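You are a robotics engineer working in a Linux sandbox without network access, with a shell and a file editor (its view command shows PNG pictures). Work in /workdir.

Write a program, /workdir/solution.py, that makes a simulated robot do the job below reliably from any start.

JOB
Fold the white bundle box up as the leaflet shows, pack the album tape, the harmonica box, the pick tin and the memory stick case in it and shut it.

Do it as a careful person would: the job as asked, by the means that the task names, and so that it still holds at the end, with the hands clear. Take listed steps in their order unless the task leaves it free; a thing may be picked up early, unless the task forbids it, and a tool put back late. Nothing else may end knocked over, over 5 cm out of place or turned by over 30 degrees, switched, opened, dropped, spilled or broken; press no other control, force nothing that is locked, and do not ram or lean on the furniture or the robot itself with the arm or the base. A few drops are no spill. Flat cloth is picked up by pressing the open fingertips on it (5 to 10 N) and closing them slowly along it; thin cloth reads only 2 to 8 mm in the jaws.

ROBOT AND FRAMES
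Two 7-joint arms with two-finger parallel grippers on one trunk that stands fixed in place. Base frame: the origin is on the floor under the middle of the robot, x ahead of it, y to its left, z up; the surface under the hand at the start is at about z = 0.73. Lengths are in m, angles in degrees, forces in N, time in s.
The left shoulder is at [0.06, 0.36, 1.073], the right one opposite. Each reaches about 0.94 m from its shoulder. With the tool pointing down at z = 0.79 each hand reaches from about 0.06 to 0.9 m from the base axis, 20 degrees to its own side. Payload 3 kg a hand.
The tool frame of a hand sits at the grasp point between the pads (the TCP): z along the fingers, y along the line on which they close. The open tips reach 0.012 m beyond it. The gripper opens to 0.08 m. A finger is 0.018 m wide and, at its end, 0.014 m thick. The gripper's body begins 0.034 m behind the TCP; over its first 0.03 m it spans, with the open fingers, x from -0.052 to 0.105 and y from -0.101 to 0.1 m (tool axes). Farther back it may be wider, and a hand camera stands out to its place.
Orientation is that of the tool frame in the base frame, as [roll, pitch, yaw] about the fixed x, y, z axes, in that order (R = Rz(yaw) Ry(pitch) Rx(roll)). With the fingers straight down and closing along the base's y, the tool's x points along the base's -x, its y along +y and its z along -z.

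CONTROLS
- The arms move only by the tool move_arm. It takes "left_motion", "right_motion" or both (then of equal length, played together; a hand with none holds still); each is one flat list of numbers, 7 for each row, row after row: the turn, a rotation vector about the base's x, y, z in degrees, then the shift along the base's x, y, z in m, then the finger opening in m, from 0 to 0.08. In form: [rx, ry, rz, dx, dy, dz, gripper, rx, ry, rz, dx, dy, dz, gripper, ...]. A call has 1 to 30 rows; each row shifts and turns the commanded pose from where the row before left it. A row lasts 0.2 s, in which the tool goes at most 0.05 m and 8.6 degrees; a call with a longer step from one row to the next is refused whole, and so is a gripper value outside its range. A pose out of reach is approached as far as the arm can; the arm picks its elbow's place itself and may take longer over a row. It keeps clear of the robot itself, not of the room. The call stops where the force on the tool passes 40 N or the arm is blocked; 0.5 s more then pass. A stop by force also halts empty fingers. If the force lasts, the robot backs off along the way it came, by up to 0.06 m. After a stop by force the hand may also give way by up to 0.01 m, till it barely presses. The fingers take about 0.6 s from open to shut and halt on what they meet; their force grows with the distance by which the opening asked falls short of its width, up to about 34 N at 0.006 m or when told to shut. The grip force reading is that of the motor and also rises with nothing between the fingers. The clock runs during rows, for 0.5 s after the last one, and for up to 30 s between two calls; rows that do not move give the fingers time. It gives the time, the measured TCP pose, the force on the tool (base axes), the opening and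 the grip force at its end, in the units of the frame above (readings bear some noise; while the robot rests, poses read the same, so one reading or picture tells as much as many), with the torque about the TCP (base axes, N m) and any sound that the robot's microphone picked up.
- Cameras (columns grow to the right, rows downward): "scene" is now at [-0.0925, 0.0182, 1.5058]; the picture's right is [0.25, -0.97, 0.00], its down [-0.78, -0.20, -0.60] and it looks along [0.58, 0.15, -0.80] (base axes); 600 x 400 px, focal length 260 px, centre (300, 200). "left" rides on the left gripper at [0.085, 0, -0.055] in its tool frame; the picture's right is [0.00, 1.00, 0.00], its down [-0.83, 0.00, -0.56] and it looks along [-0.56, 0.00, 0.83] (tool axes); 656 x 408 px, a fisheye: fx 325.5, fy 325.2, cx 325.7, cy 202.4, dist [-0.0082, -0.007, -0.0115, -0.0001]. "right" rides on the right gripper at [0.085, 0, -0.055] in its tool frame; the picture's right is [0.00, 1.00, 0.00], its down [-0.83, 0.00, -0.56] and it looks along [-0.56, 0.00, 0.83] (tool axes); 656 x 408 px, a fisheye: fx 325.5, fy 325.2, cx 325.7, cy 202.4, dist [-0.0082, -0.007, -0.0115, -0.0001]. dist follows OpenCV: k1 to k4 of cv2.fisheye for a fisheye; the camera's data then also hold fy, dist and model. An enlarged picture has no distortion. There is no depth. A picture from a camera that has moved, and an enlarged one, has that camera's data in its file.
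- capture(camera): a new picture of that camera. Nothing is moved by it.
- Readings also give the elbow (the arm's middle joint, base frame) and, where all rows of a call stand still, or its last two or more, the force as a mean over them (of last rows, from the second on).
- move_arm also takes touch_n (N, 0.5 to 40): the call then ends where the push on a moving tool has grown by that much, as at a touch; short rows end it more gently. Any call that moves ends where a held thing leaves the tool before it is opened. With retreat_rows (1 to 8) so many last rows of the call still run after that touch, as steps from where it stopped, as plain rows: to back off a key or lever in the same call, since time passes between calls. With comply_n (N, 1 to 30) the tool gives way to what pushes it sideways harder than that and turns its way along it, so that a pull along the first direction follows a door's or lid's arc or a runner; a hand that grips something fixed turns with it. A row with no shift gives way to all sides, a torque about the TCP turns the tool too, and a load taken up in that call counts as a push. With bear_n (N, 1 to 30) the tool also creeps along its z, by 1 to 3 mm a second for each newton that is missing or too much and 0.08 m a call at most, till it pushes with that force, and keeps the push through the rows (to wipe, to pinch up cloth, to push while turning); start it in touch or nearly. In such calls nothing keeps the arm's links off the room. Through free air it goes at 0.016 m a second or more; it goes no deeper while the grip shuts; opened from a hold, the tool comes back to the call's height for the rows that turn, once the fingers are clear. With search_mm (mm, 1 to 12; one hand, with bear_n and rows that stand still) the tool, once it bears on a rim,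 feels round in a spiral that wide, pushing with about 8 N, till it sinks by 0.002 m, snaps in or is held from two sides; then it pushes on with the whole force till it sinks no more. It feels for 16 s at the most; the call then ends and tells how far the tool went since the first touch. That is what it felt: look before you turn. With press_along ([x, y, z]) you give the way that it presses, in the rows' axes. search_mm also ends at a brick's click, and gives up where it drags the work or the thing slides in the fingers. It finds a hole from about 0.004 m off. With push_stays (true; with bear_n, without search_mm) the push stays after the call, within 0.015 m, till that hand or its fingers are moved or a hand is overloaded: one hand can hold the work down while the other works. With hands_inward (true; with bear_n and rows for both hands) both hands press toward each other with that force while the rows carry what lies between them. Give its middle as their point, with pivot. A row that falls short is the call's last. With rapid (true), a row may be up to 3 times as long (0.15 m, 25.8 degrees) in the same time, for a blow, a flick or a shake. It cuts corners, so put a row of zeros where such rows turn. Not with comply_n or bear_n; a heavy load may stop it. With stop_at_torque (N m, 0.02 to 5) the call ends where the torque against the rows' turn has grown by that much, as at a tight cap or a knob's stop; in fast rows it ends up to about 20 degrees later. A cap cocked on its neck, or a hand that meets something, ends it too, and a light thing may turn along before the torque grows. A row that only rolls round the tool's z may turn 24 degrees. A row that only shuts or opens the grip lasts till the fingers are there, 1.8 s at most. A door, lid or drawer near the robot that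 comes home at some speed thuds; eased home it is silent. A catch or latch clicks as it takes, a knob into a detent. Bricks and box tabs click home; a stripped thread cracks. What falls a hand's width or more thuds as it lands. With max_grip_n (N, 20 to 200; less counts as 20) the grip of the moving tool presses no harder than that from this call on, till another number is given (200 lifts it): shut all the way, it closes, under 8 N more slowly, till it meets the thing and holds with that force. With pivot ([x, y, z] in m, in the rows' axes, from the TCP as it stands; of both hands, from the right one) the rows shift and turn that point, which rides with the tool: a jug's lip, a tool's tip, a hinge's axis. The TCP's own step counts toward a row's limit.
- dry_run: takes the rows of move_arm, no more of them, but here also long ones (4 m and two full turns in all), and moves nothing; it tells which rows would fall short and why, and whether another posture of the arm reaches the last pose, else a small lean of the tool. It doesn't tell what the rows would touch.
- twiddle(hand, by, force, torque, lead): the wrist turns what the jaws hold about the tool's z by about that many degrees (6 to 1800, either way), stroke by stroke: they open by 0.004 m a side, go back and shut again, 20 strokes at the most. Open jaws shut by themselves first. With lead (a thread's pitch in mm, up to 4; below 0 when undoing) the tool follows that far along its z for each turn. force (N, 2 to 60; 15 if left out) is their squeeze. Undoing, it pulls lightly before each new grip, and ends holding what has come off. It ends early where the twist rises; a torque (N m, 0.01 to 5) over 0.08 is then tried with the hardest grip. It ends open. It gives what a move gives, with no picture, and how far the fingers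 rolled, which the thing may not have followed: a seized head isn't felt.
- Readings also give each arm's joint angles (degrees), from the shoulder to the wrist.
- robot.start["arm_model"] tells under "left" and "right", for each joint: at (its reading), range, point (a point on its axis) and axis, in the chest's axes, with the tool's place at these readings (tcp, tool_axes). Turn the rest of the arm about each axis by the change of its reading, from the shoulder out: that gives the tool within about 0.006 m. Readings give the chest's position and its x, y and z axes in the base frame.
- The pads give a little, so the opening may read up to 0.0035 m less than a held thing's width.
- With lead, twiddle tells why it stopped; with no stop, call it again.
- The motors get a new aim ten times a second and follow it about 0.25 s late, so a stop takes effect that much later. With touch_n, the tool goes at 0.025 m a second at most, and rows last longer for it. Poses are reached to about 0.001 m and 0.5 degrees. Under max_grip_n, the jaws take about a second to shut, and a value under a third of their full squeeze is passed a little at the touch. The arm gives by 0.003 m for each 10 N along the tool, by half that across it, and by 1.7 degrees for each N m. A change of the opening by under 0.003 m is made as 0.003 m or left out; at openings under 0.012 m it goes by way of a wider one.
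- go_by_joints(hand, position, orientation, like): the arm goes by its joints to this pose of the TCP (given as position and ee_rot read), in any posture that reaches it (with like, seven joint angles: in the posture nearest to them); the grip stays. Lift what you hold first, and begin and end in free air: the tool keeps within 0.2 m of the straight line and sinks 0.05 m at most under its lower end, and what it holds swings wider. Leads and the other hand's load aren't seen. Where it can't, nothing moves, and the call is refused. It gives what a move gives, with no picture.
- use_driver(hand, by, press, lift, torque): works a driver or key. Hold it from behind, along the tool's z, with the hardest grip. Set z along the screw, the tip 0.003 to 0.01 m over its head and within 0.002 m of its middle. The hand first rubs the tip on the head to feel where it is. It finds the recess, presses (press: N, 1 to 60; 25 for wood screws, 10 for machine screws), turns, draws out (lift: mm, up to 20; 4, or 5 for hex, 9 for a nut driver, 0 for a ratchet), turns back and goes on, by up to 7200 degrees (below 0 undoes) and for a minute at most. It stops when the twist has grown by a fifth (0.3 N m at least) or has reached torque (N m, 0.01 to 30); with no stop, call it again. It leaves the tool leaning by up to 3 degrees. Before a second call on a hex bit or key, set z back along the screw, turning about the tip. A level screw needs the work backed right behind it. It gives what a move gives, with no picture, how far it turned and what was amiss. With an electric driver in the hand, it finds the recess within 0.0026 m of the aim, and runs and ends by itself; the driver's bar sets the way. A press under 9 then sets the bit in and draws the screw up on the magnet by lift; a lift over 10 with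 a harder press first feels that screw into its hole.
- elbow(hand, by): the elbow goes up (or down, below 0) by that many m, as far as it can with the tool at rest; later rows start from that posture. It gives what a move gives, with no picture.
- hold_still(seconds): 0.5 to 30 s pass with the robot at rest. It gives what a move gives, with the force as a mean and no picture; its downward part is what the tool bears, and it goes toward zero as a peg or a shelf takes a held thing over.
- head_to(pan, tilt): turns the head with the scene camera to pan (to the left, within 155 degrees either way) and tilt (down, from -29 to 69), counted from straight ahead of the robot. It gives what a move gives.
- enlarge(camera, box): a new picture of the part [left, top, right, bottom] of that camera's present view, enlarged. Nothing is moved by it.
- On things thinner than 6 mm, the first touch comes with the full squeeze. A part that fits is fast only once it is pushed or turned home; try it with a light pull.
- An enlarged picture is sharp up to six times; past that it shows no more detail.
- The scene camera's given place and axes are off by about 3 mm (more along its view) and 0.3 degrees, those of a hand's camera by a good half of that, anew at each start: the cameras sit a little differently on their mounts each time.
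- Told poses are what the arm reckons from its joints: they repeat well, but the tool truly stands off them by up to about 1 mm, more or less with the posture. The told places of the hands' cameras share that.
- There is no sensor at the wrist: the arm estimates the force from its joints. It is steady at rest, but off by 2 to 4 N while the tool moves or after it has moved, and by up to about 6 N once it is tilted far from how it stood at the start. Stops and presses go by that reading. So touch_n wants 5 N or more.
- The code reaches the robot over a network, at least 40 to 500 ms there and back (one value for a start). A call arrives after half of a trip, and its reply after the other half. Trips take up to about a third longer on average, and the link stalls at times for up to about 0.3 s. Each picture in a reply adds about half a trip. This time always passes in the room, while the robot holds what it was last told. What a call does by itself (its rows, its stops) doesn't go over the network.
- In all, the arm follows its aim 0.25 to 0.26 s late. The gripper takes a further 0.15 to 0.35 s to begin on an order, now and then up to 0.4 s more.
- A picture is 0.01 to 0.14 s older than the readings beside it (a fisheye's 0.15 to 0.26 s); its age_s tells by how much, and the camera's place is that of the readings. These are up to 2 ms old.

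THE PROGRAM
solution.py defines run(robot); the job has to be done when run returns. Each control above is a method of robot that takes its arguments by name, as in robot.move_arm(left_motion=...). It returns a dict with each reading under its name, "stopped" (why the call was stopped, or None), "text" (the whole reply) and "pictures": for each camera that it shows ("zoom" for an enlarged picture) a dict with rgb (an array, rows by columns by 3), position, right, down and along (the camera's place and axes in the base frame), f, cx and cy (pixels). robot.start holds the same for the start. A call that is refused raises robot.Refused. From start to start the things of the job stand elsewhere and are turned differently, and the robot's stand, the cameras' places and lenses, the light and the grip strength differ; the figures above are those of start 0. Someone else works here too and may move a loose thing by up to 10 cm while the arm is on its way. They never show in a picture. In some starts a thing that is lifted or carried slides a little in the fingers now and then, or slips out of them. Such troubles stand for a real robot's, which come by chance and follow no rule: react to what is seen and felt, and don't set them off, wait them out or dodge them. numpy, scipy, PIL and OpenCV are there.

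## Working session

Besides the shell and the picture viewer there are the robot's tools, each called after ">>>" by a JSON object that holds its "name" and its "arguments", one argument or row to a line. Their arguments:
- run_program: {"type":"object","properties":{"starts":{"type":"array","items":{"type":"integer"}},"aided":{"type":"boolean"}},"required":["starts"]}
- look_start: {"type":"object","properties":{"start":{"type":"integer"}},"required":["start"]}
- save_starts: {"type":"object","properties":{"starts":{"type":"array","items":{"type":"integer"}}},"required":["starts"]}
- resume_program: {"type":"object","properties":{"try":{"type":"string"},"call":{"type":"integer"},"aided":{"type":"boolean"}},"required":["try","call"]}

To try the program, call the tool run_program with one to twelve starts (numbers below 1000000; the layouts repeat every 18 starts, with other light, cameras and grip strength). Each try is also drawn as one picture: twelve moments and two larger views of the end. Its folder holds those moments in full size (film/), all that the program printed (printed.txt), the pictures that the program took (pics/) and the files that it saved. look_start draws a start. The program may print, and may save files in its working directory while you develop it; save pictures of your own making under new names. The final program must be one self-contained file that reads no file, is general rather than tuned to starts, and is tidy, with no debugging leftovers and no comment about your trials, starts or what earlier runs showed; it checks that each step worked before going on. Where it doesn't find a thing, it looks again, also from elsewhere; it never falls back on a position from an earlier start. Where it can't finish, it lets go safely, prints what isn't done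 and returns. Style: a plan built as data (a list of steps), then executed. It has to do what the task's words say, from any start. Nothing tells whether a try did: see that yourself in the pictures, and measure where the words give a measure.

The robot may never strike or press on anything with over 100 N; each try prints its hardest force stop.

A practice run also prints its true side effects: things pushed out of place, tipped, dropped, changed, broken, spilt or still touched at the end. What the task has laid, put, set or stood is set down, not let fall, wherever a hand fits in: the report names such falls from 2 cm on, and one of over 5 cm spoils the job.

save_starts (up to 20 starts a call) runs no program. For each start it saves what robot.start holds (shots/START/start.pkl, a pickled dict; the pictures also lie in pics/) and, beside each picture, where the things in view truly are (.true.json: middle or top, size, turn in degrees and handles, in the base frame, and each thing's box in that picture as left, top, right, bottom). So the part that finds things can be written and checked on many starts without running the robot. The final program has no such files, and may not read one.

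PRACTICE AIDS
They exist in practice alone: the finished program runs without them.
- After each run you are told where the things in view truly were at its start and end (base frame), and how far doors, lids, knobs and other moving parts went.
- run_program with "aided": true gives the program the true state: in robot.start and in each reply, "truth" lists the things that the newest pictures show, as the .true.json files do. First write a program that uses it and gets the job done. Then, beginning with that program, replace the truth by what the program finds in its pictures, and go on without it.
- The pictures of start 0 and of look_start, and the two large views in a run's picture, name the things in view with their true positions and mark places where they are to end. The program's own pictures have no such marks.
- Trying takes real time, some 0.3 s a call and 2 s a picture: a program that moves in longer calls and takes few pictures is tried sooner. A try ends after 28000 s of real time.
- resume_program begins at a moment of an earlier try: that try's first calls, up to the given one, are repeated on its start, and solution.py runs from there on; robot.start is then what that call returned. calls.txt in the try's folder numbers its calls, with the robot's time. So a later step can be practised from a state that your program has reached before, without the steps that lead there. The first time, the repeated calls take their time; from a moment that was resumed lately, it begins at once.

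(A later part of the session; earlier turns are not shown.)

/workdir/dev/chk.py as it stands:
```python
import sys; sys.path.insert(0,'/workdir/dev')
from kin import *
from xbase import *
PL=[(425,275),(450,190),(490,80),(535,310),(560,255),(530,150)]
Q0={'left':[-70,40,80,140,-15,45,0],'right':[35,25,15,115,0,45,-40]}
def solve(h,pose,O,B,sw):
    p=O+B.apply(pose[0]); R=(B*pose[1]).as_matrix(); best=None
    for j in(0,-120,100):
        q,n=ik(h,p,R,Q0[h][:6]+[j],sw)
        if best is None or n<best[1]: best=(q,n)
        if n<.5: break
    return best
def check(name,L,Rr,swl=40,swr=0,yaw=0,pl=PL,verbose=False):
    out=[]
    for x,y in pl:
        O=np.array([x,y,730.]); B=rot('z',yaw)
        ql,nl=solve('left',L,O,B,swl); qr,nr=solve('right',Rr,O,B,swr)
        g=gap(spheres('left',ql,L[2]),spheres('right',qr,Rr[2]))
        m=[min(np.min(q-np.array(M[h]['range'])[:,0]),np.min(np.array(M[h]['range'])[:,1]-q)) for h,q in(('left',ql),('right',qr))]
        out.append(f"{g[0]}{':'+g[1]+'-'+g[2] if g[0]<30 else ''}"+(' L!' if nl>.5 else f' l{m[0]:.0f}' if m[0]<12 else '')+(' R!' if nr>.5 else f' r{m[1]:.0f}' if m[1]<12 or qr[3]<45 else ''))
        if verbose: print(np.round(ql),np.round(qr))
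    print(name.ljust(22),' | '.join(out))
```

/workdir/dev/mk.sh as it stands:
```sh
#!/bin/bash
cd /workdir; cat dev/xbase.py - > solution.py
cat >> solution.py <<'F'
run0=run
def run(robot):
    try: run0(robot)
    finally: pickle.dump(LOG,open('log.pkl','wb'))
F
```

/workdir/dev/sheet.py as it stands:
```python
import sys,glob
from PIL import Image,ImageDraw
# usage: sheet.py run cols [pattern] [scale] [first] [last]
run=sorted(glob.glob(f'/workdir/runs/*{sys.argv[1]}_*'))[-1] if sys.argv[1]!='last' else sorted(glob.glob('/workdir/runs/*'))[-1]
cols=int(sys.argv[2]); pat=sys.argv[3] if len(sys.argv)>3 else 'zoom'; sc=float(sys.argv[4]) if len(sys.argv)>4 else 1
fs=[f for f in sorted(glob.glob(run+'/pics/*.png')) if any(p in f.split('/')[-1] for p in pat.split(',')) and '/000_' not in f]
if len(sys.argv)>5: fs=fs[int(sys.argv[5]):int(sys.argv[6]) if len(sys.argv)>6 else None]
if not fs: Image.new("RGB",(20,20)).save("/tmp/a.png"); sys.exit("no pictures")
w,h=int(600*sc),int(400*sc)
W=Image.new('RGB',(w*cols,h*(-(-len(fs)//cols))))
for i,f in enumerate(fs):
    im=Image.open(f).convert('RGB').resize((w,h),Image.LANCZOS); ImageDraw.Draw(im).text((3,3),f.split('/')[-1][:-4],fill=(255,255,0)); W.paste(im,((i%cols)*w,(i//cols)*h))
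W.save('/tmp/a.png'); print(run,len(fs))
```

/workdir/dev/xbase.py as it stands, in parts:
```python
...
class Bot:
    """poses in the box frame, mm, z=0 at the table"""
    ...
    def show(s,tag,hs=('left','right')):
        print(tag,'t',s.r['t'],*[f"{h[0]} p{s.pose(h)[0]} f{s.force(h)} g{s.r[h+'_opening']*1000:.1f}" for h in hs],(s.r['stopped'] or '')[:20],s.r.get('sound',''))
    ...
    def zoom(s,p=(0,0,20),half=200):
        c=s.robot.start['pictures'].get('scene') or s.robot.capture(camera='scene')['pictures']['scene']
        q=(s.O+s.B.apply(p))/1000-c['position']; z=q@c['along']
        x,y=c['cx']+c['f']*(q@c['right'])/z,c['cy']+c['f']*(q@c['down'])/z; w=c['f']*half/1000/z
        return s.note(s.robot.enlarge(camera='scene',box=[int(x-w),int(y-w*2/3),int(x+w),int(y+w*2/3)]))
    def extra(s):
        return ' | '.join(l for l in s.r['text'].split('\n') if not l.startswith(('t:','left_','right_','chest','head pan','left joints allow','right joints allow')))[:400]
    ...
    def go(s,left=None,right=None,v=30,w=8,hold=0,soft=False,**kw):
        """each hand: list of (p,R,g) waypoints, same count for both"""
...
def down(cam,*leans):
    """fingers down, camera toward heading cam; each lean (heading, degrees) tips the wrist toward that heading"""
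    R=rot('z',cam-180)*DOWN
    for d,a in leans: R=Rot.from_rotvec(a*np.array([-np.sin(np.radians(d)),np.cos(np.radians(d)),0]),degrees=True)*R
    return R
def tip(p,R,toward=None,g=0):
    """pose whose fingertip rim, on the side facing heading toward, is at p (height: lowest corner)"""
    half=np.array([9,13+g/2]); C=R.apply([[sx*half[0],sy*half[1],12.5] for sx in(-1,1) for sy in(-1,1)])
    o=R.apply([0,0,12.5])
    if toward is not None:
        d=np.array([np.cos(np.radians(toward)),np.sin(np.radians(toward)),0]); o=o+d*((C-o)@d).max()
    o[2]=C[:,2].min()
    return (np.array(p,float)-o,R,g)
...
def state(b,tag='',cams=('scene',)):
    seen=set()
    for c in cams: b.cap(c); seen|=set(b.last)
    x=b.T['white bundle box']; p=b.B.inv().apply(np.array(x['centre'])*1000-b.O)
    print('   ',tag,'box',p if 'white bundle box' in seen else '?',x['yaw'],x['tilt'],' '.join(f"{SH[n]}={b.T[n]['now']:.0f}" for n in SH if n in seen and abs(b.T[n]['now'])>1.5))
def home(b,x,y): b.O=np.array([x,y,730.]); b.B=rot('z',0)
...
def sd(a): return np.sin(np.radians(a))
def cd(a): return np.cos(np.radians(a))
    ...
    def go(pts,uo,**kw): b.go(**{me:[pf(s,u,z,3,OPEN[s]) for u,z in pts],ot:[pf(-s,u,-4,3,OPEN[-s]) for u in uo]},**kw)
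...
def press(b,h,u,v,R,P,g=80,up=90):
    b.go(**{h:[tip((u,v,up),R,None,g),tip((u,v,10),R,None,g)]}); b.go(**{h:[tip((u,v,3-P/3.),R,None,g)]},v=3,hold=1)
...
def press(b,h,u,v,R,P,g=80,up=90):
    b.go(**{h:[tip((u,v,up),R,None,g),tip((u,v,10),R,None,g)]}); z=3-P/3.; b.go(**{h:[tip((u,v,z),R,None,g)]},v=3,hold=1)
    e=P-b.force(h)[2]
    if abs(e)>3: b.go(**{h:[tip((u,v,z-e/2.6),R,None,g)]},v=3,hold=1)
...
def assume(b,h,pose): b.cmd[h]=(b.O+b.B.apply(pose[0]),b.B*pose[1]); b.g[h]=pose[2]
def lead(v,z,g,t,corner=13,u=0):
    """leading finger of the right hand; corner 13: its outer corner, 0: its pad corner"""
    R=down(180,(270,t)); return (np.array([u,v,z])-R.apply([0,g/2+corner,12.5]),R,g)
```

```bash
cd /workdir; ls runs/046_start13 runs/046_start13/pics runs/002_start0/pics runs/003_start0/pics; cat shots/13/pics/*scene*.true.json | head -150
```

```text
runs/002_start0/pics:
000_left.json
000_left.png
000_right.json
000_right.png
000_scene.json
000_scene.png
002_scene.json
002_scene.png
003_zoom.json
003_zoom.png
004_zoom.json
004_zoom.png
005_zoom.json
005_zoom.png
006_zoom.json
006_zoom.png
007_zoom.json
007_zoom.png
008_zoom.json
008_zoom.png

runs/003_start0/pics:
000_left.json
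000_left.png
000_right.json
000_right.png
000_scene.json
000_scene.png
003_left.json
003_left.png
005_zoom.json
005_zoom.png
006_zoom.json
006_zoom.png
008_left.json
008_left.png
009_zoom.json
009_zoom.png
010_zoom.json
010_zoom.png
013_left.json
013_left.png
014_zoom.json
014_zoom.png
015_zoom.json
015_zoom.png
016_zoom.json
016_zoom.png

runs/046_start13:
calls.txt
film
film.png
log.pkl
pics
printed.txt
solution.py

runs/046_start13/pics:
163_right.json
163_right.png
170_right.json
170_right.png
172_right.json
172_right.png
174_right.json
174_right.png
177_right.json
177_right.png
178_left.json
178_left.png
180_right.json
180_right.png
181_left.json
181_left.png
183_right.json
183_right.png
184_left.json
184_left.png
186_right.json
186_right.png
187_left.json
187_left.png
189_scene.json
189_scene.png
{"time_s": 0.0, "things": [{"name": "white bundle box", "centre": [0.508, 0.153, 0.731], "size": [0.213, 0.173, 0.003], "yaw": 32.0, "tilt": 0, "foot_top_z": [0.73, 0.733], "box": [231, 175, 293, 229]}, {"name": "album tape", "centre": [0.606, -0.227, 0.773], "size": [0.109, 0.069, 0.017], "yaw": -92.0, "tilt": 90, "foot_top_z": [0.739, 0.808], "box": [338, 167, 367, 182]}, {"name": "white bundle box inside", "top": [0.507, 0.154, 0.733], "size": [0.186, 0.136], "yaw": 32.0}, {"name": "harmonica box", "centre": [0.516, -0.224, 0.751], "size": [0.108, 0.034, 0.024], "yaw": -92.0, "tilt": 0, "foot_top_z": [0.739, 0.763], "box": [340, 189, 368, 200]}, {"name": "pick tin", "centre": [0.432, -0.172, 0.748], "size": [0.05, 0.05, 0.018], "yaw": -92.0, "tilt": 0, "foot_top_z": [0.739, 0.757], "box": [337, 206, 350, 219]}, {"name": "memory stick case", "centre": [0.43, -0.267, 0.747], "size": [0.038, 0.07, 0.017], "yaw": -92.0, "tilt": 0, "foot_top_z": [0.739, 0.756], "box": [361,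 204, 375, 221]}, {"name": "white bundle box right side", "centre": [0.621, 0.222, 0.731], "moves": "turns", "axis": [0.53, -0.85, 0.0], "pivot": [0.599, 0.209, 0.731], "now": 0.0, "shut_open": [90.0, 0.0], "box": [227, 169, 267, 191]}, {"name": "white bundle box right back ear", "centre": [0.562, 0.317, 0.731], "handles": [[0.546, 0.334, 0.731]], "moves": "turns", "axis": [0.85, 0.53, 0.0], "pivot": [0.577, 0.294, 0.731], "now": 0.0, "shut_open": [90.0, 0.0], "box": [215, 184, 231, 196]}, {"name": "box leaflet", "centre": [0.804, 0.138, 0.863], "size": [0.42, 0.193, 0.265], "yaw": -90.0, "tilt": 0, "foot_top_z": [0.73, 0.995], "box": [217, 93, 315, 165]}, {"name": "white bundle box right front ear", "centre": [0.68, 0.127, 0.731], "handles": [[0.688, 0.105, 0.731]], "moves": "turns", "axis": [-0.85, -0.53, 0.0], "pivot": [0.665, 0.152, 0.731], "now": -0.0, "shut_open": [90.0, 0.0], "box": [262, 165, 278, 175]}, {"name": "white bundle box back wall", "centre": [0.449, 0.249, 0.731], "moves": "turns", "axis": [0.85, 0.53, 0.0], "pivot": [0.463, 0.227, 0.731], "now": -0.0, "shut_open": [90.0, 0.0], "box": [219, 191, 253, 235]}, {"name": "white bundle box front wall", "centre": [0.567, 0.057, 0.731], "moves": "turns", "axis": [-0.85, -0.53, 0.0], "pivot": [0.554, 0.079, 0.731], "now": -0.0, "shut_open": [90.0, 0.0], "box": [268, 171, 303, 208]}, {"name": "white bundle box wall top", "centre": [0.582, 0.033, 0.731], "moves": "turns", "axis": [-0.85, -0.53, 0.0], "pivot": [0.58, 0.036, 0.731], "now": -0.0, "shut_open": [90.0, 0.0], "box": [278, 171, 304, 202]}, {"name": "white bundle box right lid wing", "centre": [0.495, 0.406, 0.731], "handles": [[0.501, 0.424, 0.731]], "moves": "turns", "axis": [0.53, -0.85, 0.0], "pivot": [0.48, 0.393, 0.731], "now": 0.0, "shut_open": [90.0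, 0.0], "box": [181, 195, 218, 213]}, {"name": "bundle goods board", "centre": [0.511, -0.224, 0.742], "size": [0.19, 0.27, 0.025], "yaw": -92.0, "tilt": 0, "foot_top_z": [0.73, 0.755], "box": [328, 173, 383, 227]}, {"name": "white bundle box inner wall", "centre": [0.597, 0.009, 0.731], "handles": [[0.606, -0.006, 0.731]], "moves": "turns", "axis": [-0.85, -0.53, 0.0], "pivot": [0.584, 0.03, 0.731], "now": -0.0, "shut_open": [90.0, 0.0], "box": [279, 167, 314, 202]}]}
```

```bash
cd /workdir; python3 dev/sheet.py 003 3 zoom 0.9; cp /tmp/a.png /tmp/b.png; python3 dev/sheet.py 046 3 '18' 0.9
```

```text
/workdir/runs/003_start0 7
/workdir/runs/046_start13 7
```

View /tmp/b.png

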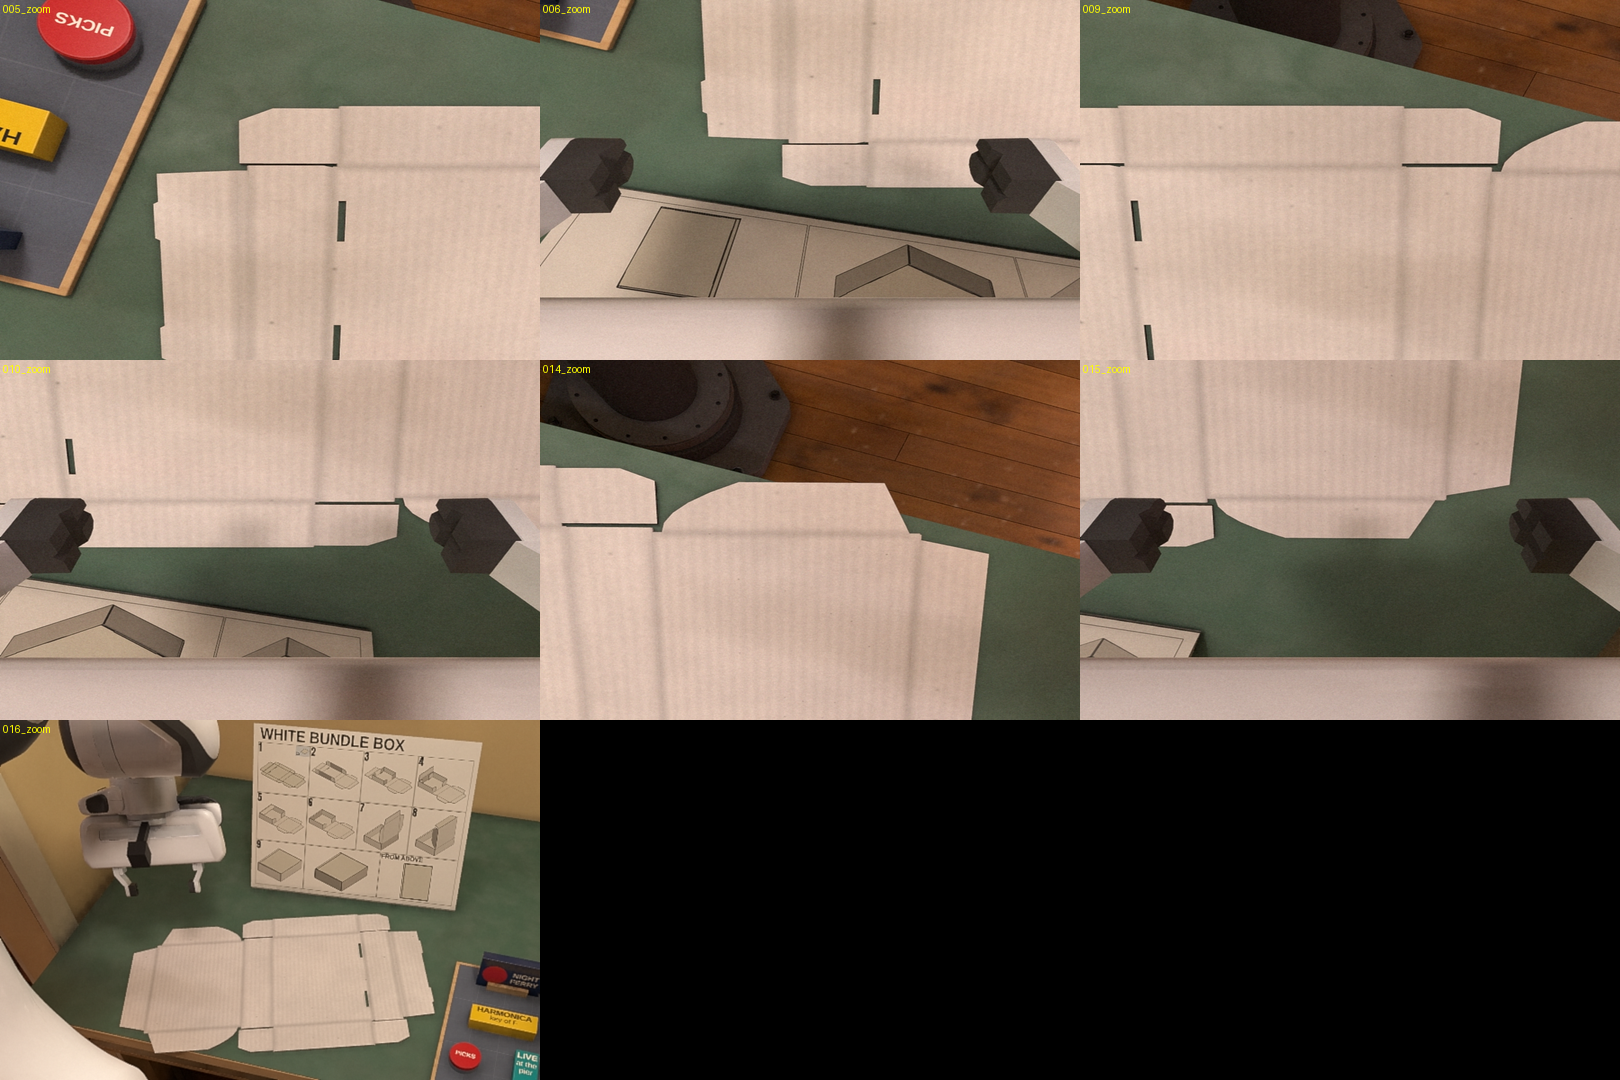

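View /tmp/a.png

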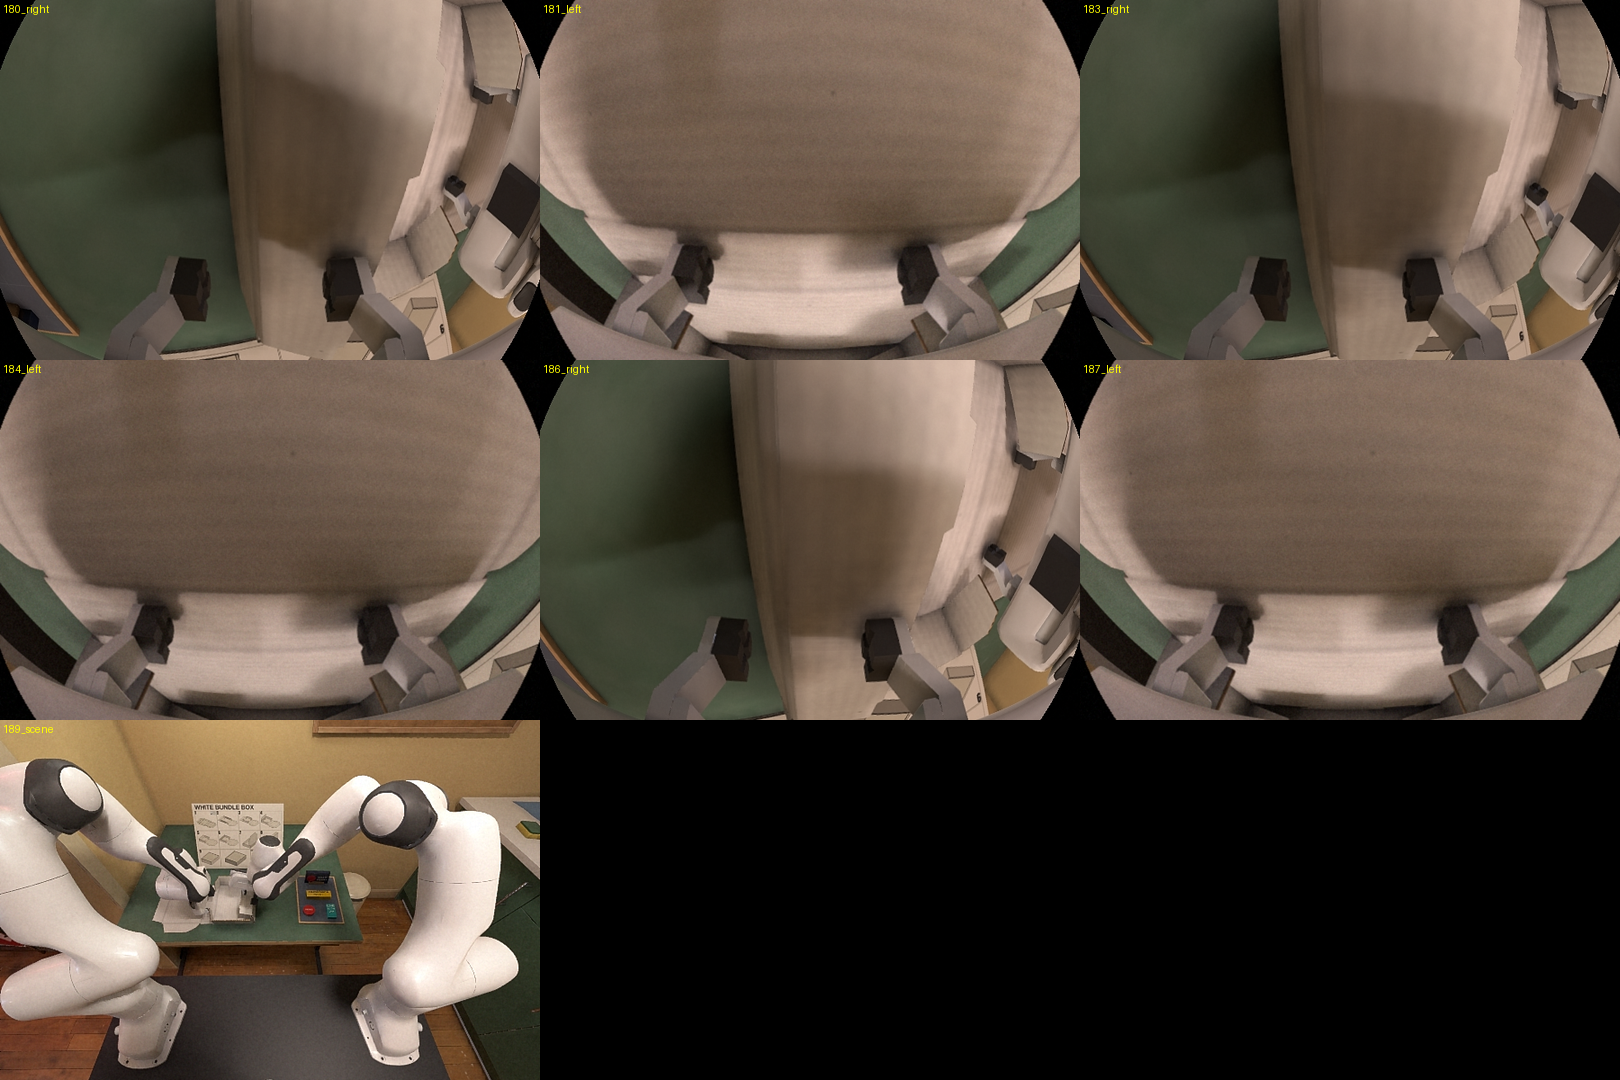

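```bash
cd /workdir; cat >> dev/xbase.py <<'E'
def palm(u,z,roll=0,g=10,v=89,lean=12):
    """middle of the underside of the left hand's body at (u,v,z); roll>0: far end low"""
    R=down(90,(90,lean),(0,roll)); return (np.array([u,v,z],float)-R.apply([0,0,-34]),R,g)
HL=down(90,(90,12)); HR=down(270,(270,12))
E
cat > /tmp/c.py <<'E'
from chk import *
for lean in(0,6,12,18):
  print(lean)
  check('holdR',palm(0,50,lean=lean),tip((0,-45,3),HR,None,80),15,-10)
  for w in(lead(-41.4,69.5,45,15),lead(-47,53,45,15,0),lead(-61,19.5,28,6,0),lead(-75,18,13,0,0),lead(-75,18,13,8,0)):
    check('lead',palm(0,50,lean=lean),w,15,-10)
E
cd dev; python3 /tmp/c.py 2>&1 || PYTHONPATH=. python3 /tmp/c.py; cat kin.py | tail -28
```

```text
Traceback (most recent call last):
  File "/tmp/c.py", line 1, in <module>
    from chk import *
ModuleNotFoundError: No module named 'chk'
0
holdR                  45 | 45 | 45 | 45 | 45 | 45
lead                   36 | 36 | 36 | 36 | 36 | 36
lead                   29:l6-body | 29:l6-body | 29:l6-body | 29:l6-body | 29:l6-body | 29:l6-body
lead                   20:box-body | 20:box-body | 20:box-body | 20:box-body | 20:box-body | 20:box-body
lead                   18:box-body | 18:box-body | 18:box-body | 18:box-body | 18:box-body | 18:box-body
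lead                   29:box-body | 29:box-body | 29:box-body | 29:box-body | 29:box-body | 29:box-body
6
holdR                  47 | 47 | 47 | 47 | 47 | 47
lead                   46 | 46 | 46 | 46 | 46 | 46
lead                   36 | 36 | 36 | 36 | 36 | 36
lead                   22:box-body | 22:box-body | 22:box-body | 22:box-body | 22:box-body | 22:box-body
lead                   21:box-body | 21:box-body | 21:box-body | 21:box-body | 21:box-body | 21:box-body
lead                   31 | 32 | 32 | 32 | 31 | 32
12
holdR                  51 | 51 | 51 | 51 | 51 | 51
lead                   53 | 53 | 53 | 47 | 53 | 53
lead                   43 | 43 | 43 | 43 | 43 | 43
lead                   25:box-body | 25:box-body | 25:box-body | 25:box-body | 25:box-body | 25:box-body
lead                   24:box-body | 24:box-body | 24:box-body | 24:box-body | 24:box-body | 24:box-body
lead                   34 | 34 | 34 | 34 | 34 | 34
18
holdR                  32 | 35 | 55 | 50 | 55 | 55
lead                   26:wrist-body | 28:wrist-body | 50 | 38 | 44 | 51
lead                   33 | 35 | 48 | 44 | 48 | 48
lead                   29:box-body | 29:box-body | 29:box-body | 29:box-body | 29:box-body | 29:box-body
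lead                   20:wrist-l7 | 23:wrist-l7 | 28:box-body | 28:box-body | 28:box-body | 28:box-body
lead                   38 | 38 | 38 | 38 | 38 | 38
    P,A,p,R=fk(h,q); S=hand_spheres(p,R,g); w=P[5]; a=A[5]*side; f=A[4]; f=f*np.sign(f@(P[3]-w))
    S['l6']=seg(w,P[6],48)
    S['wrist']=seg(w-a*5,w+a*75,50)
    S['fore']=np.vstack([seg(w+f*200,w+f*384,58),seg(w+a*75,w+f*200+a*60,40)])
    S['elbow']=seg(P[3]-A[3]*60,P[3]+A[3]*60,62)
    S['upper']=seg(P[0],P[2],62)
    S['sh']=seg(P[0]-A[1]*60,P[0]+A[1]*60,66)
    S['base']=np.vstack([seg(P[0],P[0]-(0,0,200),66),seg(P[0]-(20,0,280),P[0]-(60,0,280),90)])
    return S
def gap(S,T):
    best=(1e9,)
    for a in S:
        for b in T:
            d=(np.linalg.norm(S[a][:,None,:3]-T[b][None,:,:3],axis=2)-S[a][:,None,3]-T[b][None,:,3]).min()
            if d<best[0]: best=(round(d),a,b)
    return best
def ik(h,p,R,q0,sw=None,it=60):
    """nearest solution (least-norm steps); with sw the swivel is held"""
    q=np.array(q0,float); lo,hi=np.array(M[h]['range']).T
    for _ in range(it):
        P,A,t,Q=fk(h,q); e=np.r_[p-t,200*Rot.from_matrix(R@Q.T).as_rotvec()]
        J=np.vstack([np.cross(A,t-P).T,200*A.T])
        if sw is not None:
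            s=swivel(h,q); J=np.vstack([J,[200*(swivel(h,q+np.eye(7)[i]*.01)-s)/.01 for i in range(7)]]); e=np.r_[e,200*np.radians(sw-s)]
        n=np.linalg.norm(e)
        if n<.05: break
        q=np.clip(q+np.degrees(J.T@np.linalg.solve(J@J.T+30*np.eye(len(e)),e*min(1,60/n))),lo,hi)
    return q,n
```

```bash
cd /workdir; dev/mk.sh <<'E'
def run(robot):
    b=Bot(robot); home(b,484,141); b.g={'left':80,'right':45}
    assume(b,'left',tip((-1,43,-8),HL,None,80)); home(b,485.5,143)
    b.go(left=[tip((0,43,6),HL,None,80),tip((0,60,95),HL,None,80),palm(12,120,5)],right=[lead(-200,75,45,8,0),lead(-170,105,80,8),tip((0,-45,95),HR,None,80)])
    press(b,'right',0,-45,HR,18); b.show('hold'); state(b,'',('scene',))
    b.go(left=[palm(12,75,5)])
    for w in((12,68,5),(2,63,5),(-8,57,5),(0,54,2.5),(8,51,0),(0,50,0),(0,47,0,45),(0,44,0,45)):
        b.go(left=[palm(*w)],v=3,hold=1); b.show(f'{w}'); state(b,'',('scene','right'))
    b.zoom((0,80,20),150)
E
```

```text
(no output)
```

>>> {"name": "resume_program", "arguments": {
  "try": "045_start13",
  "call": 129,
  "aided": true
}}

```text
start 13: the program ran to its end; ended at 230 s after 32 calls; force stops 0; side effects: bundle is still touched; bundle right back ear is still touched; bundle left back ear is still touched; picture: runs/047_start13/film.png
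truly, at the start (base frame, m): white bundle box middle [0.508, 0.153, 0.731], turned 32.0 degrees; album tape middle [0.606, -0.227, 0.773], turned -92.0 degrees; white bundle box inside top [0.507, 0.154, 0.733], turned 32.0 degrees; harmonica box middle [0.516, -0.224, 0.751], turned -92.0 degrees; pick tin middle [0.432, -0.172, 0.748], turned -92.0 degrees; memory stick case middle [0.43, -0.267, 0.747], turned -92.0 degrees; white bundle box right side middle [0.621, 0.222, 0.731], turned to 0.0 degrees (shut 90.0, open 0.0); white bundle box right back ear middle [0.562, 0.317, 0.731], turned to 0.0 degrees (shut 90.0, open 0.0); box leaflet middle [0.804, 0.138, 0.863], turned -90.0 degrees; white bundle box right front ear middle [0.68, 0.127, 0.731], turned to -0.0 degrees (shut 90.0, open 0.0); white bundle box back wall middle [0.449, 0.249, 0.731], turned to -0.0 degrees (shut 90.0, open 0.0); white bundle box front wall middle [0.567, 0.057, 0.731], turned to -0.0 degrees (shut 90.0, open 0.0); white bundle box wall top middle [0.582, 0.033, 0.731], turned to -0.0 degrees (shut 90.0, open 0.0); white bundle box right lid wing middle [0.495, 0.406, 0.731], turned to 0.0 degrees (shut 90.0, open 0.0); bundle goods board middle [0.511, -0.224, 0.742], turned -92.0 degrees; white bundle box inner wall middle [0.597, 0.009, 0.731], turned to -0.0 degrees (shut 90.0, open 0.0)
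truly, at the end (base frame, m): white bundle box middle [0.486, 0.143, 0.731], turned 0.0 degrees; album tape middle [0.606, -0.227, 0.773], turned -92.0 degrees; white bundle box inside top [0.486, 0.144, 0.733], turned 0.0 degrees; harmonica box middle [0.516, -0.224, 0.751], turned -92.0 degrees; pick tin middle [0.432, -0.172, 0.748], turned -92.0 degrees; memory stick case middle [0.43, -0.267, 0.747], turned -92.0 degrees; white bundle box back wall middle [0.485, 0.255, 0.732], turned to 0.3 degrees (shut 90.0, open 0.0); white bundle box front wall middle [0.486, 0.03, 0.732], turned to 0.0 degrees (shut 90.0, open 0.0); white bundle box right back ear middle [0.566, 0.23, 0.759], turned to 81.7 degrees (shut 90.0, open 0.0); white bundle box left back ear middle [0.401, 0.234, 0.762], turned to 73.7 degrees (shut 90.0, open 0.0); white bundle box right front ear middle [0.566, 0.055, 0.759], turned to 80.4 degrees (shut 90.0, open 0.0); white bundle box left front ear middle [0.403, 0.055, 0.762], turned to 80.9 degrees (shut 90.0, open 0.0); white bundle box wall top middle [0.486, 0.002, 0.732], turned to 2.3 degrees (shut 90.0, open 0.0); white bundle box right side middle [0.594, 0.143, 0.757], turned to 85.4 degrees (shut 90.0, open 0.0); white bundle box left side middle [0.374, 0.142, 0.757], turned to 79.1 degrees (shut 90.0, open 0.0); white bundle box inner wall middle [0.486, -0.025, 0.741], turned to 20.0 degrees (shut 90.0, open 0.0)
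truly, parts that move: white bundle box right side turns from 90 (shut) to 0 (open) degrees: 0 at the start, 0 to 89.7 on the way, 85.4 at the end; white bundle box right back ear turns from 90 (shut) to 0 (open) degrees: 0 at the start, 0 to 82.7 on the way, 81.7 at the end; white bundle box right front ear turns from 90 (shut) to 0 (open) degrees: -0 at the start, -0 to 80.4 on the way, 80.4 at the end; white bundle box back wall turns from 90 (shut) to 0 (open) degrees: -0 at the start, -0 to 0.3 on the way, 0.3 at the end; white bundle box front wall turns from 90 (shut) to 0 (open) degrees: -0 at the start, -0 to -0 on the way, 0 at the end; white bundle box wall top turns from 90 (shut) to 0 (open) degrees: -0 at the start, -0 to 2.3 on the way, 2.3 at the end; white bundle box right lid wing turns from 90 (shut) to 0 (open) degrees: 0 at the start, 0 to 0 on the way, 0 at the end; white bundle box inner wall turns from 90 (shut) to 0 (open) degrees: -0 at the start, -0 to 20 on the way, 20 at the end
hold t 209.2 l p[ 9.4 81.7 86.6] f[ 0.2  0.8 -0.1] g9.9 r p[  1.2 -47.7  14.3] f[-2.9 -5.3 16.8] g80.0  
     box [ 0.5 -1.   1. ] 0.0 0 ls=70 rs=70 lfe=81 rfe=80 lbe=76 rbe=81 wt=2 iw=20
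(12, 68, 5) t 212.2 l p[ 9.9 81.9 34.1] f[ 2.2  1.7 -0.9] g9.9 r p[  1.2 -47.6  14.3] f[-2.3 -4.8 16.5] g80.0  
     box [ 0.5 -1.   1. ] 0.0 0 ls=70 rs=70 lfe=81 rfe=80 lbe=76 rbe=81 wt=2 iw=20
(2, 63, 5) t 214.6 l p[-0.4 82.4 29.7] f[0.5 2.6 2.1] g9.9 r p[  1.3 -47.6  14.3] f[-2.3 -4.8 16.6] g80.0  
     box [ 0.5 -1.   1. ] 0.0 0 ls=70 rs=79 lfe=81 rfe=80 lbe=76 rbe=80 wt=2 iw=20
(-8, 57, 5) t 217.0 l p[-10.6  82.3  24.2] f[2.  4.6 2.9] g9.9 r p[  1.3 -47.5  14.3] f[-2.4 -4.5 16.5] g80.0  
     box [0.5 0.  1. ] 0.0 0 ls=70 rs=90 lfe=81 rfe=80 lbe=76 rbe=81 wt=2 iw=20
(0, 54, 2.5) t 219.4 l p[-0.7 82.3 22.3] f[-0.5  3.7  6.2] g9.9 r p[  1.4 -47.5  14.3] f[-2.  -4.3 16.4] g80.0  
     box [0.5 0.  1. ] 0.0 0 ls=74 rs=87 lfe=81 rfe=80 lbe=77 rbe=81 wt=2 iw=20
(8, 51, 0) t 221.8 l p[ 9.7 82.6 20.7] f[1.9 4.8 9.7] g9.9 r p[  1.4 -47.5  14.3] f[-1.9 -4.2 16.4] g80.0  
     box [0.5 0.  1. ] 0.0 0 ls=84 rs=85 lfe=81 rfe=80 lbe=77 rbe=82 wt=2 iw=20
(0, 50, 0) t 224.1 l p[ 4.  82.8 21. ] f[ 7.1  4.7 14.8] g9.9 r p[  1.4 -47.4  14.3] f[-2.1 -4.  16.3] g80.0  
     box [0.5 0.  1. ] 0.0 0 ls=79 rs=87 lfe=81 rfe=80 lbe=76 rbe=83 wt=2 iw=20
(0, 47, 0, 45) t 226.1 l p[ 3.2 83.4 21.4] f[ 4.7  5.1 24.8] g44.4 r p[  1.4 -47.3  14.3] f[-1.3 -3.7 15.7] g80.0  
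     box [0.5 0.  1. ] 0.0 0 ls=78 rs=85 lfe=81 rfe=80 lbe=75 rbe=82 wt=2 iw=20
(0, 44, 0, 45) t 228.1 l p[ 3.5 83.9 21.3] f[ 1.8  6.  30.6] g44.4 r p[  1.4 -47.3  14.3] f[-0.8 -2.9 15. ] g80.0  
     box [0.5 0.  1. ] 0.0 0 ls=79 rs=85 lfe=81 rfe=80 lbe=74 rbe=82 wt=2 iw=20
```

```bash
cd /workdir; dev/mk.sh <<'E'
def run(robot):
    b=Bot(robot); home(b,484,141); b.g={'left':80,'right':45}
    assume(b,'left',tip((-1,43,-8),HL,None,80)); home(b,485.5,143)
    b.go(left=[tip((0,43,6),HL,None,80),tip((0,60,95),HL,None,80),palm(20,120,5)],right=[lead(-200,75,45,8,0),lead(-170,105,80,8),tip((0,-45,95),HR,None,80)])
    press(b,'right',0,-45,HR,18); b.show('hold'); state(b,'',('scene',))
    b.go(left=[palm(20,75,5)])
    b.go(left=[palm(20,67,5),palm(10,62,5),palm(0,56,5),palm(-1,53,5)],v=3,hold=1); b.show('far'); state(b,'',('scene',))
    T=lambda u,z,g=0: tip((u,-45,z),HR,0,g)
    b.go(right=[tip((0,-45,8),HR,None,80),tip((0,-45,85),HR,None,60),T(-138,85),T(-138,38)])
    b.go(right=[T(-109,42)],v=6,hold=1); b.show('near'); state(b,'',('scene','right'))
    b.go(left=[palm(0,50,2.5),palm(0,45,0,30)],v=3,w=1.5,hold=1); b.show('level'); state(b,'',('scene','right'))
    b.go(right=[T(-125,42),T(-130,90),lead(-202,75,0,8)]); b.show('released'); state(b,'',('scene','right'))
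    b.go(right=[lead(-202,15,0,8),lead(-196,6,0,8)],v=10)
    for a in((22,30,45,60,75),(90,)):
        b.go(right=[lead(-86.5-102*cd(x)-(x>80)*2,1.5+102*sd(x)-13,0 if x<50 else 45,min(15,x/4+2)) for x in a],v=8,hold=1); b.show(f'{a}'); state(b,'',('right',))
    for w in(lead(-68,89,45,15),lead(-50,82,45,15),lead(-41.4,69.5,45,15),lead(-47,53,45,15,0),lead(-48,33,42,12,0),lead(-61,19.5,28,6,0),lead(-75,18,13,0,0),lead(-80,18,6,0,0)):
        b.go(right=[w],v=6,hold=1); b.show(f'{w[0]}'); state(b,'',('right','scene')); print(b.extra())
    b.zoom((0,-80,20),150)
E
```

```text
(no output)
```

>>> {"name": "resume_program", "arguments": {
  "try": "045_start13",
  "call": 129,
  "aided": true
}}

```text
start 13: the program ran to its end; ended at 255 s after 49 calls; force stops 0; side effects: bundle back is still touched; bundle right back ear is still touched; bundle left back ear is still touched; picture: runs/048_start13/film.png
truly, at the start (base frame, m): white bundle box middle [0.508, 0.153, 0.731], turned 32.0 degrees; album tape middle [0.606, -0.227, 0.773], turned -92.0 degrees; white bundle box inside top [0.507, 0.154, 0.733], turned 32.0 degrees; harmonica box middle [0.516, -0.224, 0.751], turned -92.0 degrees; pick tin middle [0.432, -0.172, 0.748], turned -92.0 degrees; memory stick case middle [0.43, -0.267, 0.747], turned -92.0 degrees; white bundle box right side middle [0.621, 0.222, 0.731], turned to 0.0 degrees (shut 90.0, open 0.0); white bundle box right back ear middle [0.562, 0.317, 0.731], turned to 0.0 degrees (shut 90.0, open 0.0); box leaflet middle [0.804, 0.138, 0.863], turned -90.0 degrees; white bundle box right front ear middle [0.68, 0.127, 0.731], turned to -0.0 degrees (shut 90.0, open 0.0); white bundle box back wall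 middle [0.449, 0.249, 0.731], turned to -0.0 degrees (shut 90.0, open 0.0); white bundle box front wall middle [0.567, 0.057, 0.731], turned to -0.0 degrees (shut 90.0, open 0.0); white bundle box wall top middle [0.582, 0.033, 0.731], turned to -0.0 degrees (shut 90.0, open 0.0); white bundle box right lid wing middle [0.495, 0.406, 0.731], turned to 0.0 degrees (shut 90.0, open 0.0); bundle goods board middle [0.511, -0.224, 0.742], turned -92.0 degrees; white bundle box inner wall middle [0.597, 0.009, 0.731], turned to -0.0 degrees (shut 90.0, open 0.0)
truly, at the end (base frame, m): white bundle box middle [0.49, 0.141, 0.731], turned 1.0 degrees; album tape middle [0.606, -0.227, 0.773], turned -92.0 degrees; white bundle box inside top [0.49, 0.143, 0.733], turned 1.0 degrees; harmonica box middle [0.516, -0.224, 0.751], turned -92.0 degrees; pick tin middle [0.432, -0.172, 0.748], turned -92.0 degrees; memory stick case middle [0.43, -0.267, 0.747], turned -92.0 degrees; white bundle box back wall middle [0.488, 0.253, 0.731], turned to 0.1 degrees (shut 90.0, open 0.0); white bundle box front wall middle [0.491, 0.029, 0.732], turned to 0.0 degrees (shut 90.0, open 0.0); white bundle box wall top middle [0.492, 0.0, 0.732], turned to 4.4 degrees (shut 90.0, open 0.0); white bundle box left front ear middle [0.414, 0.052, 0.757], turned to 81.0 degrees (shut 90.0, open 0.0); white bundle box left back ear middle [0.41, 0.23, 0.756], turned to 76.8 degrees (shut 90.0, open 0.0); white bundle box right back ear middle [0.567, 0.229, 0.757], turned to 83.6 degrees (shut 90.0, open 0.0); white bundle box inner wall middle [0.492, -0.019, 0.751], turned to 46.1 degrees (shut 90.0, open 0.0); white bundle box right front ear middle [0.569, 0.054, 0.757], turned to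 80.5 degrees (shut 90.0, open 0.0); white bundle box left side middle [0.384, 0.14, 0.757], turned to 90.9 degrees (shut 90.0, open 0.0); white bundle box lid middle [0.487, 0.36, 0.731], turned to -0.1 degrees (shut 90.0, open 0.0)
truly, parts that move: white bundle box right side turns from 90 (shut) to 0 (open) degrees: 0 at the start, 0 to 92 on the way, 89.8 at the end; white bundle box right back ear turns from 90 (shut) to 0 (open) degrees: 0 at the start, 0 to 92.2 on the way, 83.6 at the end; white bundle box right front ear turns from 90 (shut) to 0 (open) degrees: -0 at the start, -0 to 80.7 on the way, 80.5 at the end; white bundle box back wall turns from 90 (shut) to 0 (open) degrees: -0 at the start, -0 to 9.3 on the way, 0.1 at the end; white bundle box front wall turns from 90 (shut) to 0 (open) degrees: -0 at the start, -0 to 14.8 on the way, 0 at the end; white bundle box wall top turns from 90 (shut) to 0 (open) degrees: -0 at the start, -0 to 17.7 on the way, 4.4 at the end; white bundle box right lid wing turns from 90 (shut) to 0 (open) degrees: 0 at the start, 0 to 0 on the way, 0 at the end; white bundle box inner wall turns from 90 (shut) to 0 (open) degrees: -0 at the start, -0 to 86.6 on the way, 46.1 at the end
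   55.7] f[-0.8 -0.8 -0.2] g0.0  
     box [ 0.5 -1.   2. ] 0.0 0 ls=88 rs=92 lfe=81 lbe=76 rbe=81 wt=2 iw=20
level t 222.1 l p[ 0.1 82.3 16.7] f[-0.1  2.8 14.6] g29.7 r p[-121.4  -48.2   56.1] f[ 0.1 -0.9  0.3] g0.0  
     box [ 3.5 -2.   1. ] 1.0 0 ls=91 rs=91 lfe=81 lbe=75 rbe=81 wt=2 iw=20
released t 226.6 l p[ 0.2 82.3 16.6] f[ 0.2  2.9 13.8] g29.7 r p[   0.2 -216.8   86. ] f[ 1.3 -0.6  0.9] g0.0  
     box [ 3.5 -2.   1. ] 1.0 0 ls=91 rs=91 lfe=81 rfe=80 lbe=75 rbe=81 wt=2 iw=20
(22, 30, 45, 60, 75) t 234.1 l p[ 0.4 82.7 16.7] f[ 0.7  3.2 13.9] g29.9 r p[   0.1 -151.6   89.8] f[-2.5 -5.   1.2] g44.2  
     box [ 4.5  0.  15. ] 1.0 9 ls=90 lfe=81 rfe=81 lbe=86 rbe=92 fw=15 wt=18 iw=87 bw=9
(90,) t 236.2 l p[ 0.5 82.6 16.6] f[ 1.1  2.8 13.3] g29.9 r p[  -0.1 -126.4   93.4] f[-0.6 -1.9 -1.2] g44.4  
     box [ 4.5 -2.   1. ] 1.0 0 ls=91 lfe=81 rfe=80 lbe=77 rbe=84 wt=4 iw=46
[  -0.  -105.5   91.9] t 238.2 l p[ 0.5 82.6 16.6] f[ 1.4  2.4 13.2] g29.9 r p[   0.3 -106.5   91.1] f[-0.4 -1.4  1.1] g44.4  
     box [ 4.5 -2.   1. ] 1.0 0 ls=91 lfe=81 rfe=80 lbe=77 rbe=84 wt=4 iw=46

[ -0.  -87.5  84.9] t 240.7 l p[ 0.5 82.5 16.6] f[ 1.2  2.5 13.2] g29.9 r p[  0.3 -88.3  84.5] f[ 0.6 -1.5  0.6] g44.4  
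     box [ 4.5 -2.   1. ] 1.0 0 ls=91 lfe=81 rfe=80 lbe=77 rbe=84 wt=4 iw=46

[ -0.  -78.9  72.4] t 242.9 l p[ 0.5 82.5 16.6] f[ 1.3  2.4 13.1] g29.9 r p[  0.6 -79.5  71.7] f[ 1.  -1.5  1.4] g44.4  
     box [ 4.5 -2.   1. ] 1.0 0 ls=91 lfe=81 rfe=80 lbe=77 rbe=84 wt=4 iw=46

[ -0.  -72.   59.3] t 245.1 l p[ 0.5 82.5 16.6] f[ 1.3  2.5 13. ] g29.9 r p[  0.1 -72.4  58.5] f[ 1.  -0.5  0.8] g44.4  
     box [ 4.5 -2.   1. ] 1.0 0 ls=91 lfe=81 rfe=80 lbe=77 rbe=84 wt=4 iw=46

[ -0.  -71.1  40.9] t 247.5 l p[ 0.5 82.5 16.6] f[ 1.4  2.5 13. ] g29.9 r p[  0.1 -71.1  40. ] f[-1.4 -0.2  0. ] g41.4  
     box [ 4.5 -2.   1. ] 1.0 0 ls=91 rs=90 lfe=81 rfe=80 lbe=77 rbe=84 wt=4 iw=46

[ -0.  -76.2  30.5] t 249.6 l p[ 0.6 82.5 16.6] f[ 1.5  2.4 13. ] g29.9 r p[  0.2 -76.7  29.9] f[-0.2 -1.4 -0.1] g27.6  
     box [ 4.5 -2.   1. ] 1.0 0 ls=91 rs=90 lfe=81 rfe=80 lbe=77 rbe=84 wt=4 iw=46

[ -0.  -81.5  30.5] t 251.4 l p[ 0.6 82.5 16.6] f[ 1.3  2.7 13.4] g29.9 r p[  0.2 -82.   29.5] f[-1.   0.1  1.5] g12.4  
     box [ 4.5 -2.   1. ] 1.0 0 ls=91 lfe=81 rfe=80 lbe=77 rbe=84 wt=4 iw=46

[ -0.  -83.   30.5] t 253.2 l p[ 0.6 82.5 16.6] f[ 1.3  2.3 13. ] g29.9 r p[  0.  -83.3  29.6] f[-0.7  0.   1.8] g5.1  
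     box [ 4.5 -2.   1. ] 1.0 0 ls=91 lfe=81 rfe=80 lbe=77 rbe=84 wt=4 iw=46
```

```bash
cd /workdir; cat runs/042_start13/printed.txt | cut -c1-170; tail -n +236 runs/042_start13/solution.py | tail -22; sed -n '128,156p' runs/048_start13/calls.txt | tr '\n' ';'; head -7 runs/048_start13/printed.txt
```

```text
left [-68.2  15.7  73.  151.6  -7.7  23.  -78.9] [-68.5, 15.8, 73.2, 151.7, -8.0, 22.9, -78.9]
right [ 15.7  23.5  25.8 126.7  -1.7  24.2 -49.6] [16.6, 23.5, 25.0, 126.5, -1.0, 24.7, -49.9]
hold t 114.2 l p[ -0.5 132.5 134.1] f[ 2.2  1.4 -1.1] g80.0 r p[ -0.4 -52.   15.2] f[-4.4 -5.5 20.3] g80.0  
ear t 119.0 l p[-64.3 129.8  31.7] f[0.7 2.4 0.8] g36.1  
     box [0.  0.5 1. ] 0.0 0 ls=81 rs=78 lbe=40
ear t 123.3 l p[-60.3  59.6  28.4] f[ 1.1  2.  -0.3] g13.8  
     box [0.  0.5 1. ] 0.0 0 ls=71 rs=78 lbe=142
    rel box [0.  0.5 1. ] 0.0 0 ls=71 rs=78 lbe=76
ear t 131.4 l p[ 64.1 129.8  31.3] f[ 3.1  3.2 -0.4] g36.1  
     box [1.  0.5 1. ] 0.0 0 ls=71 rs=81 rbe=41
ear t 137.7 l p[60.6 59.6 28.5] f[2.5 3.  1.6] g14.0  
     box [1.  0.5 1. ] 0.0 0 ls=71 rs=72 lbe=76 rbe=142
    rel box [1.  0.5 1. ] 0.0 0 ls=71 rs=72 rbe=81
hold t 146.9 l p[ 0.2 47.7 16.5] f[-4.   2.2 19.2] g79.8 r p[  -0.8 -132.6  104.2] f[ 0.9 -0.7  0.7] g0.0  
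ear t 151.7 r p[  63.5 -129.2   31.3] f[ 0.6 -1.9  1.7] g36.1  
     box [1.  0.5 1. ] 0.0 0 ls=71 rs=82 rfe=43 lbe=76 rbe=81
ear t 156.2 r p[ 66.  -55.8  28.3] f[-0.9 -0.5  0.2] g14.0  
     box [1.  0.5 1. ] 0.0 0 ls=71 rs=70 rfe=149 lbe=76 rbe=81
    rel box [1.  0.5 1. ] 0.0 0 ls=71 rs=70 rfe=80 lbe=76 rbe=81
ear t 164.2 r p[ -65.2 -129.8   31.1] f[-2.9 -1.6  0.9] g36.6  
     box [1.  0.5 1. ] 0.0 0 ls=80 rs=70 lfe=38 rfe=80 lbe=76 rbe=81
ear t 168.5 r p[-64.5 -57.4  28.1] f[ 1.8 -1.6  0.3] g14.0  
     box [1.  0.5 1. ] 0.0 0 ls=70 rs=70 lfe=150 rfe=80 lbe=76 rbe=81
    rel box [1.  0.5 1. ] 0.0 0 ls=70 rs=70 lfe=81 rfe=80 lbe=76 rbe=81
    end box [1.  0.5 1. ] 0.0 0 ls=70 rs=70 lfe=81 rfe=80 lbe=76 rbe=81
    press(b,'right',0,-50,HR,22); b.show('hold')
    ear(b,'left',-1,1,145,5); ear(b,'left',1,1,145,15)
    b.go(left=[tip((0,130,120),HL,None,80)],right=[tip((0,-50,90),HR,None,80),tip((0,-130,90),HR)])
    press(b,'left',0,45,HL,22); b.show('hold')
    ear(b,'right',1,-1,155,5); ear(b,'right',-1,-1,150,5)
    state(b,'end',('left','right','scene'))
    b.zoom((0,0,20),200)
run0=run
def run(robot):
    try: run0(robot)
    finally: pickle.dump(LOG,open('log.pkl','wb'))
128 199.5 s move_arm;129 199.7 s capture;130 204.5 s move_arm;131 206.0 s move_arm;132 208.0 s move_arm;133 209.3 s move_arm;134 209.5 s capture;135 210.8 s move_arm;136 214.3 s move_arm;137 214.5 s capture;138 217.8 s move_arm;139 219.7 s move_arm;140 219.9 s capture;141 220.3 s capture;142 222.1 s move_arm;143 222.4 s capture;144 222.7 s capture;145 226.6 s move_arm;146 226.8 s capture;147 227.1 s capture;148 229.8 s move_arm;149 234.1 s move_arm;150 234.3 s capture;151 236.2 s move_arm;152 236.4 s capture;153 238.2 s move_arm;154 238.5 s capture;155 238.8 s capture;156 240.7 s move_arm;hold t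 209.3 l p[17.1 81.8 86.5] f[2.1 0.7 0.6] g9.9 r p[  1.2 -47.6  14.4] f[-2.7 -5.8 16.8] g80.0  
     box [ 0.5 -1.   1. ] 0.0 0 ls=70 rs=70 lfe=81 rfe=80 lbe=76 rbe=81 wt=2 iw=20
far t 214.3 l p[-3.9 81.8 21.9] f[0.8 3.4 4.5] g9.9 r p[  1.3 -47.5  14.4] f[-1.9 -5.3 16.6] g80.0  
     box [ 0.5 -1.   1. ] 0.0 0 ls=70 rs=92 lfe=81 rfe=80 lbe=76 rbe=82 wt=2 iw=20
near t 219.7 l p[-3.8 81.8 21.8] f[1.3 2.2 4.6] g9.9 r p[-121.3  -48.5   55.7] f[-0.8 -0.8 -0.2] g0.0  
     box [ 0.5 -1.   2. ] 0.0 0 ls=88 rs=92 lfe=81 lbe=76 rbe=81 wt=2 iw=20
level t 222.1 l p[ 0.1 82.3 16.7] f[-0.1  2.8 14.6] g29.7 r p[-121.4  -48.2   56.1] f[ 0.1 -0.9  0.3] g0.0  
```

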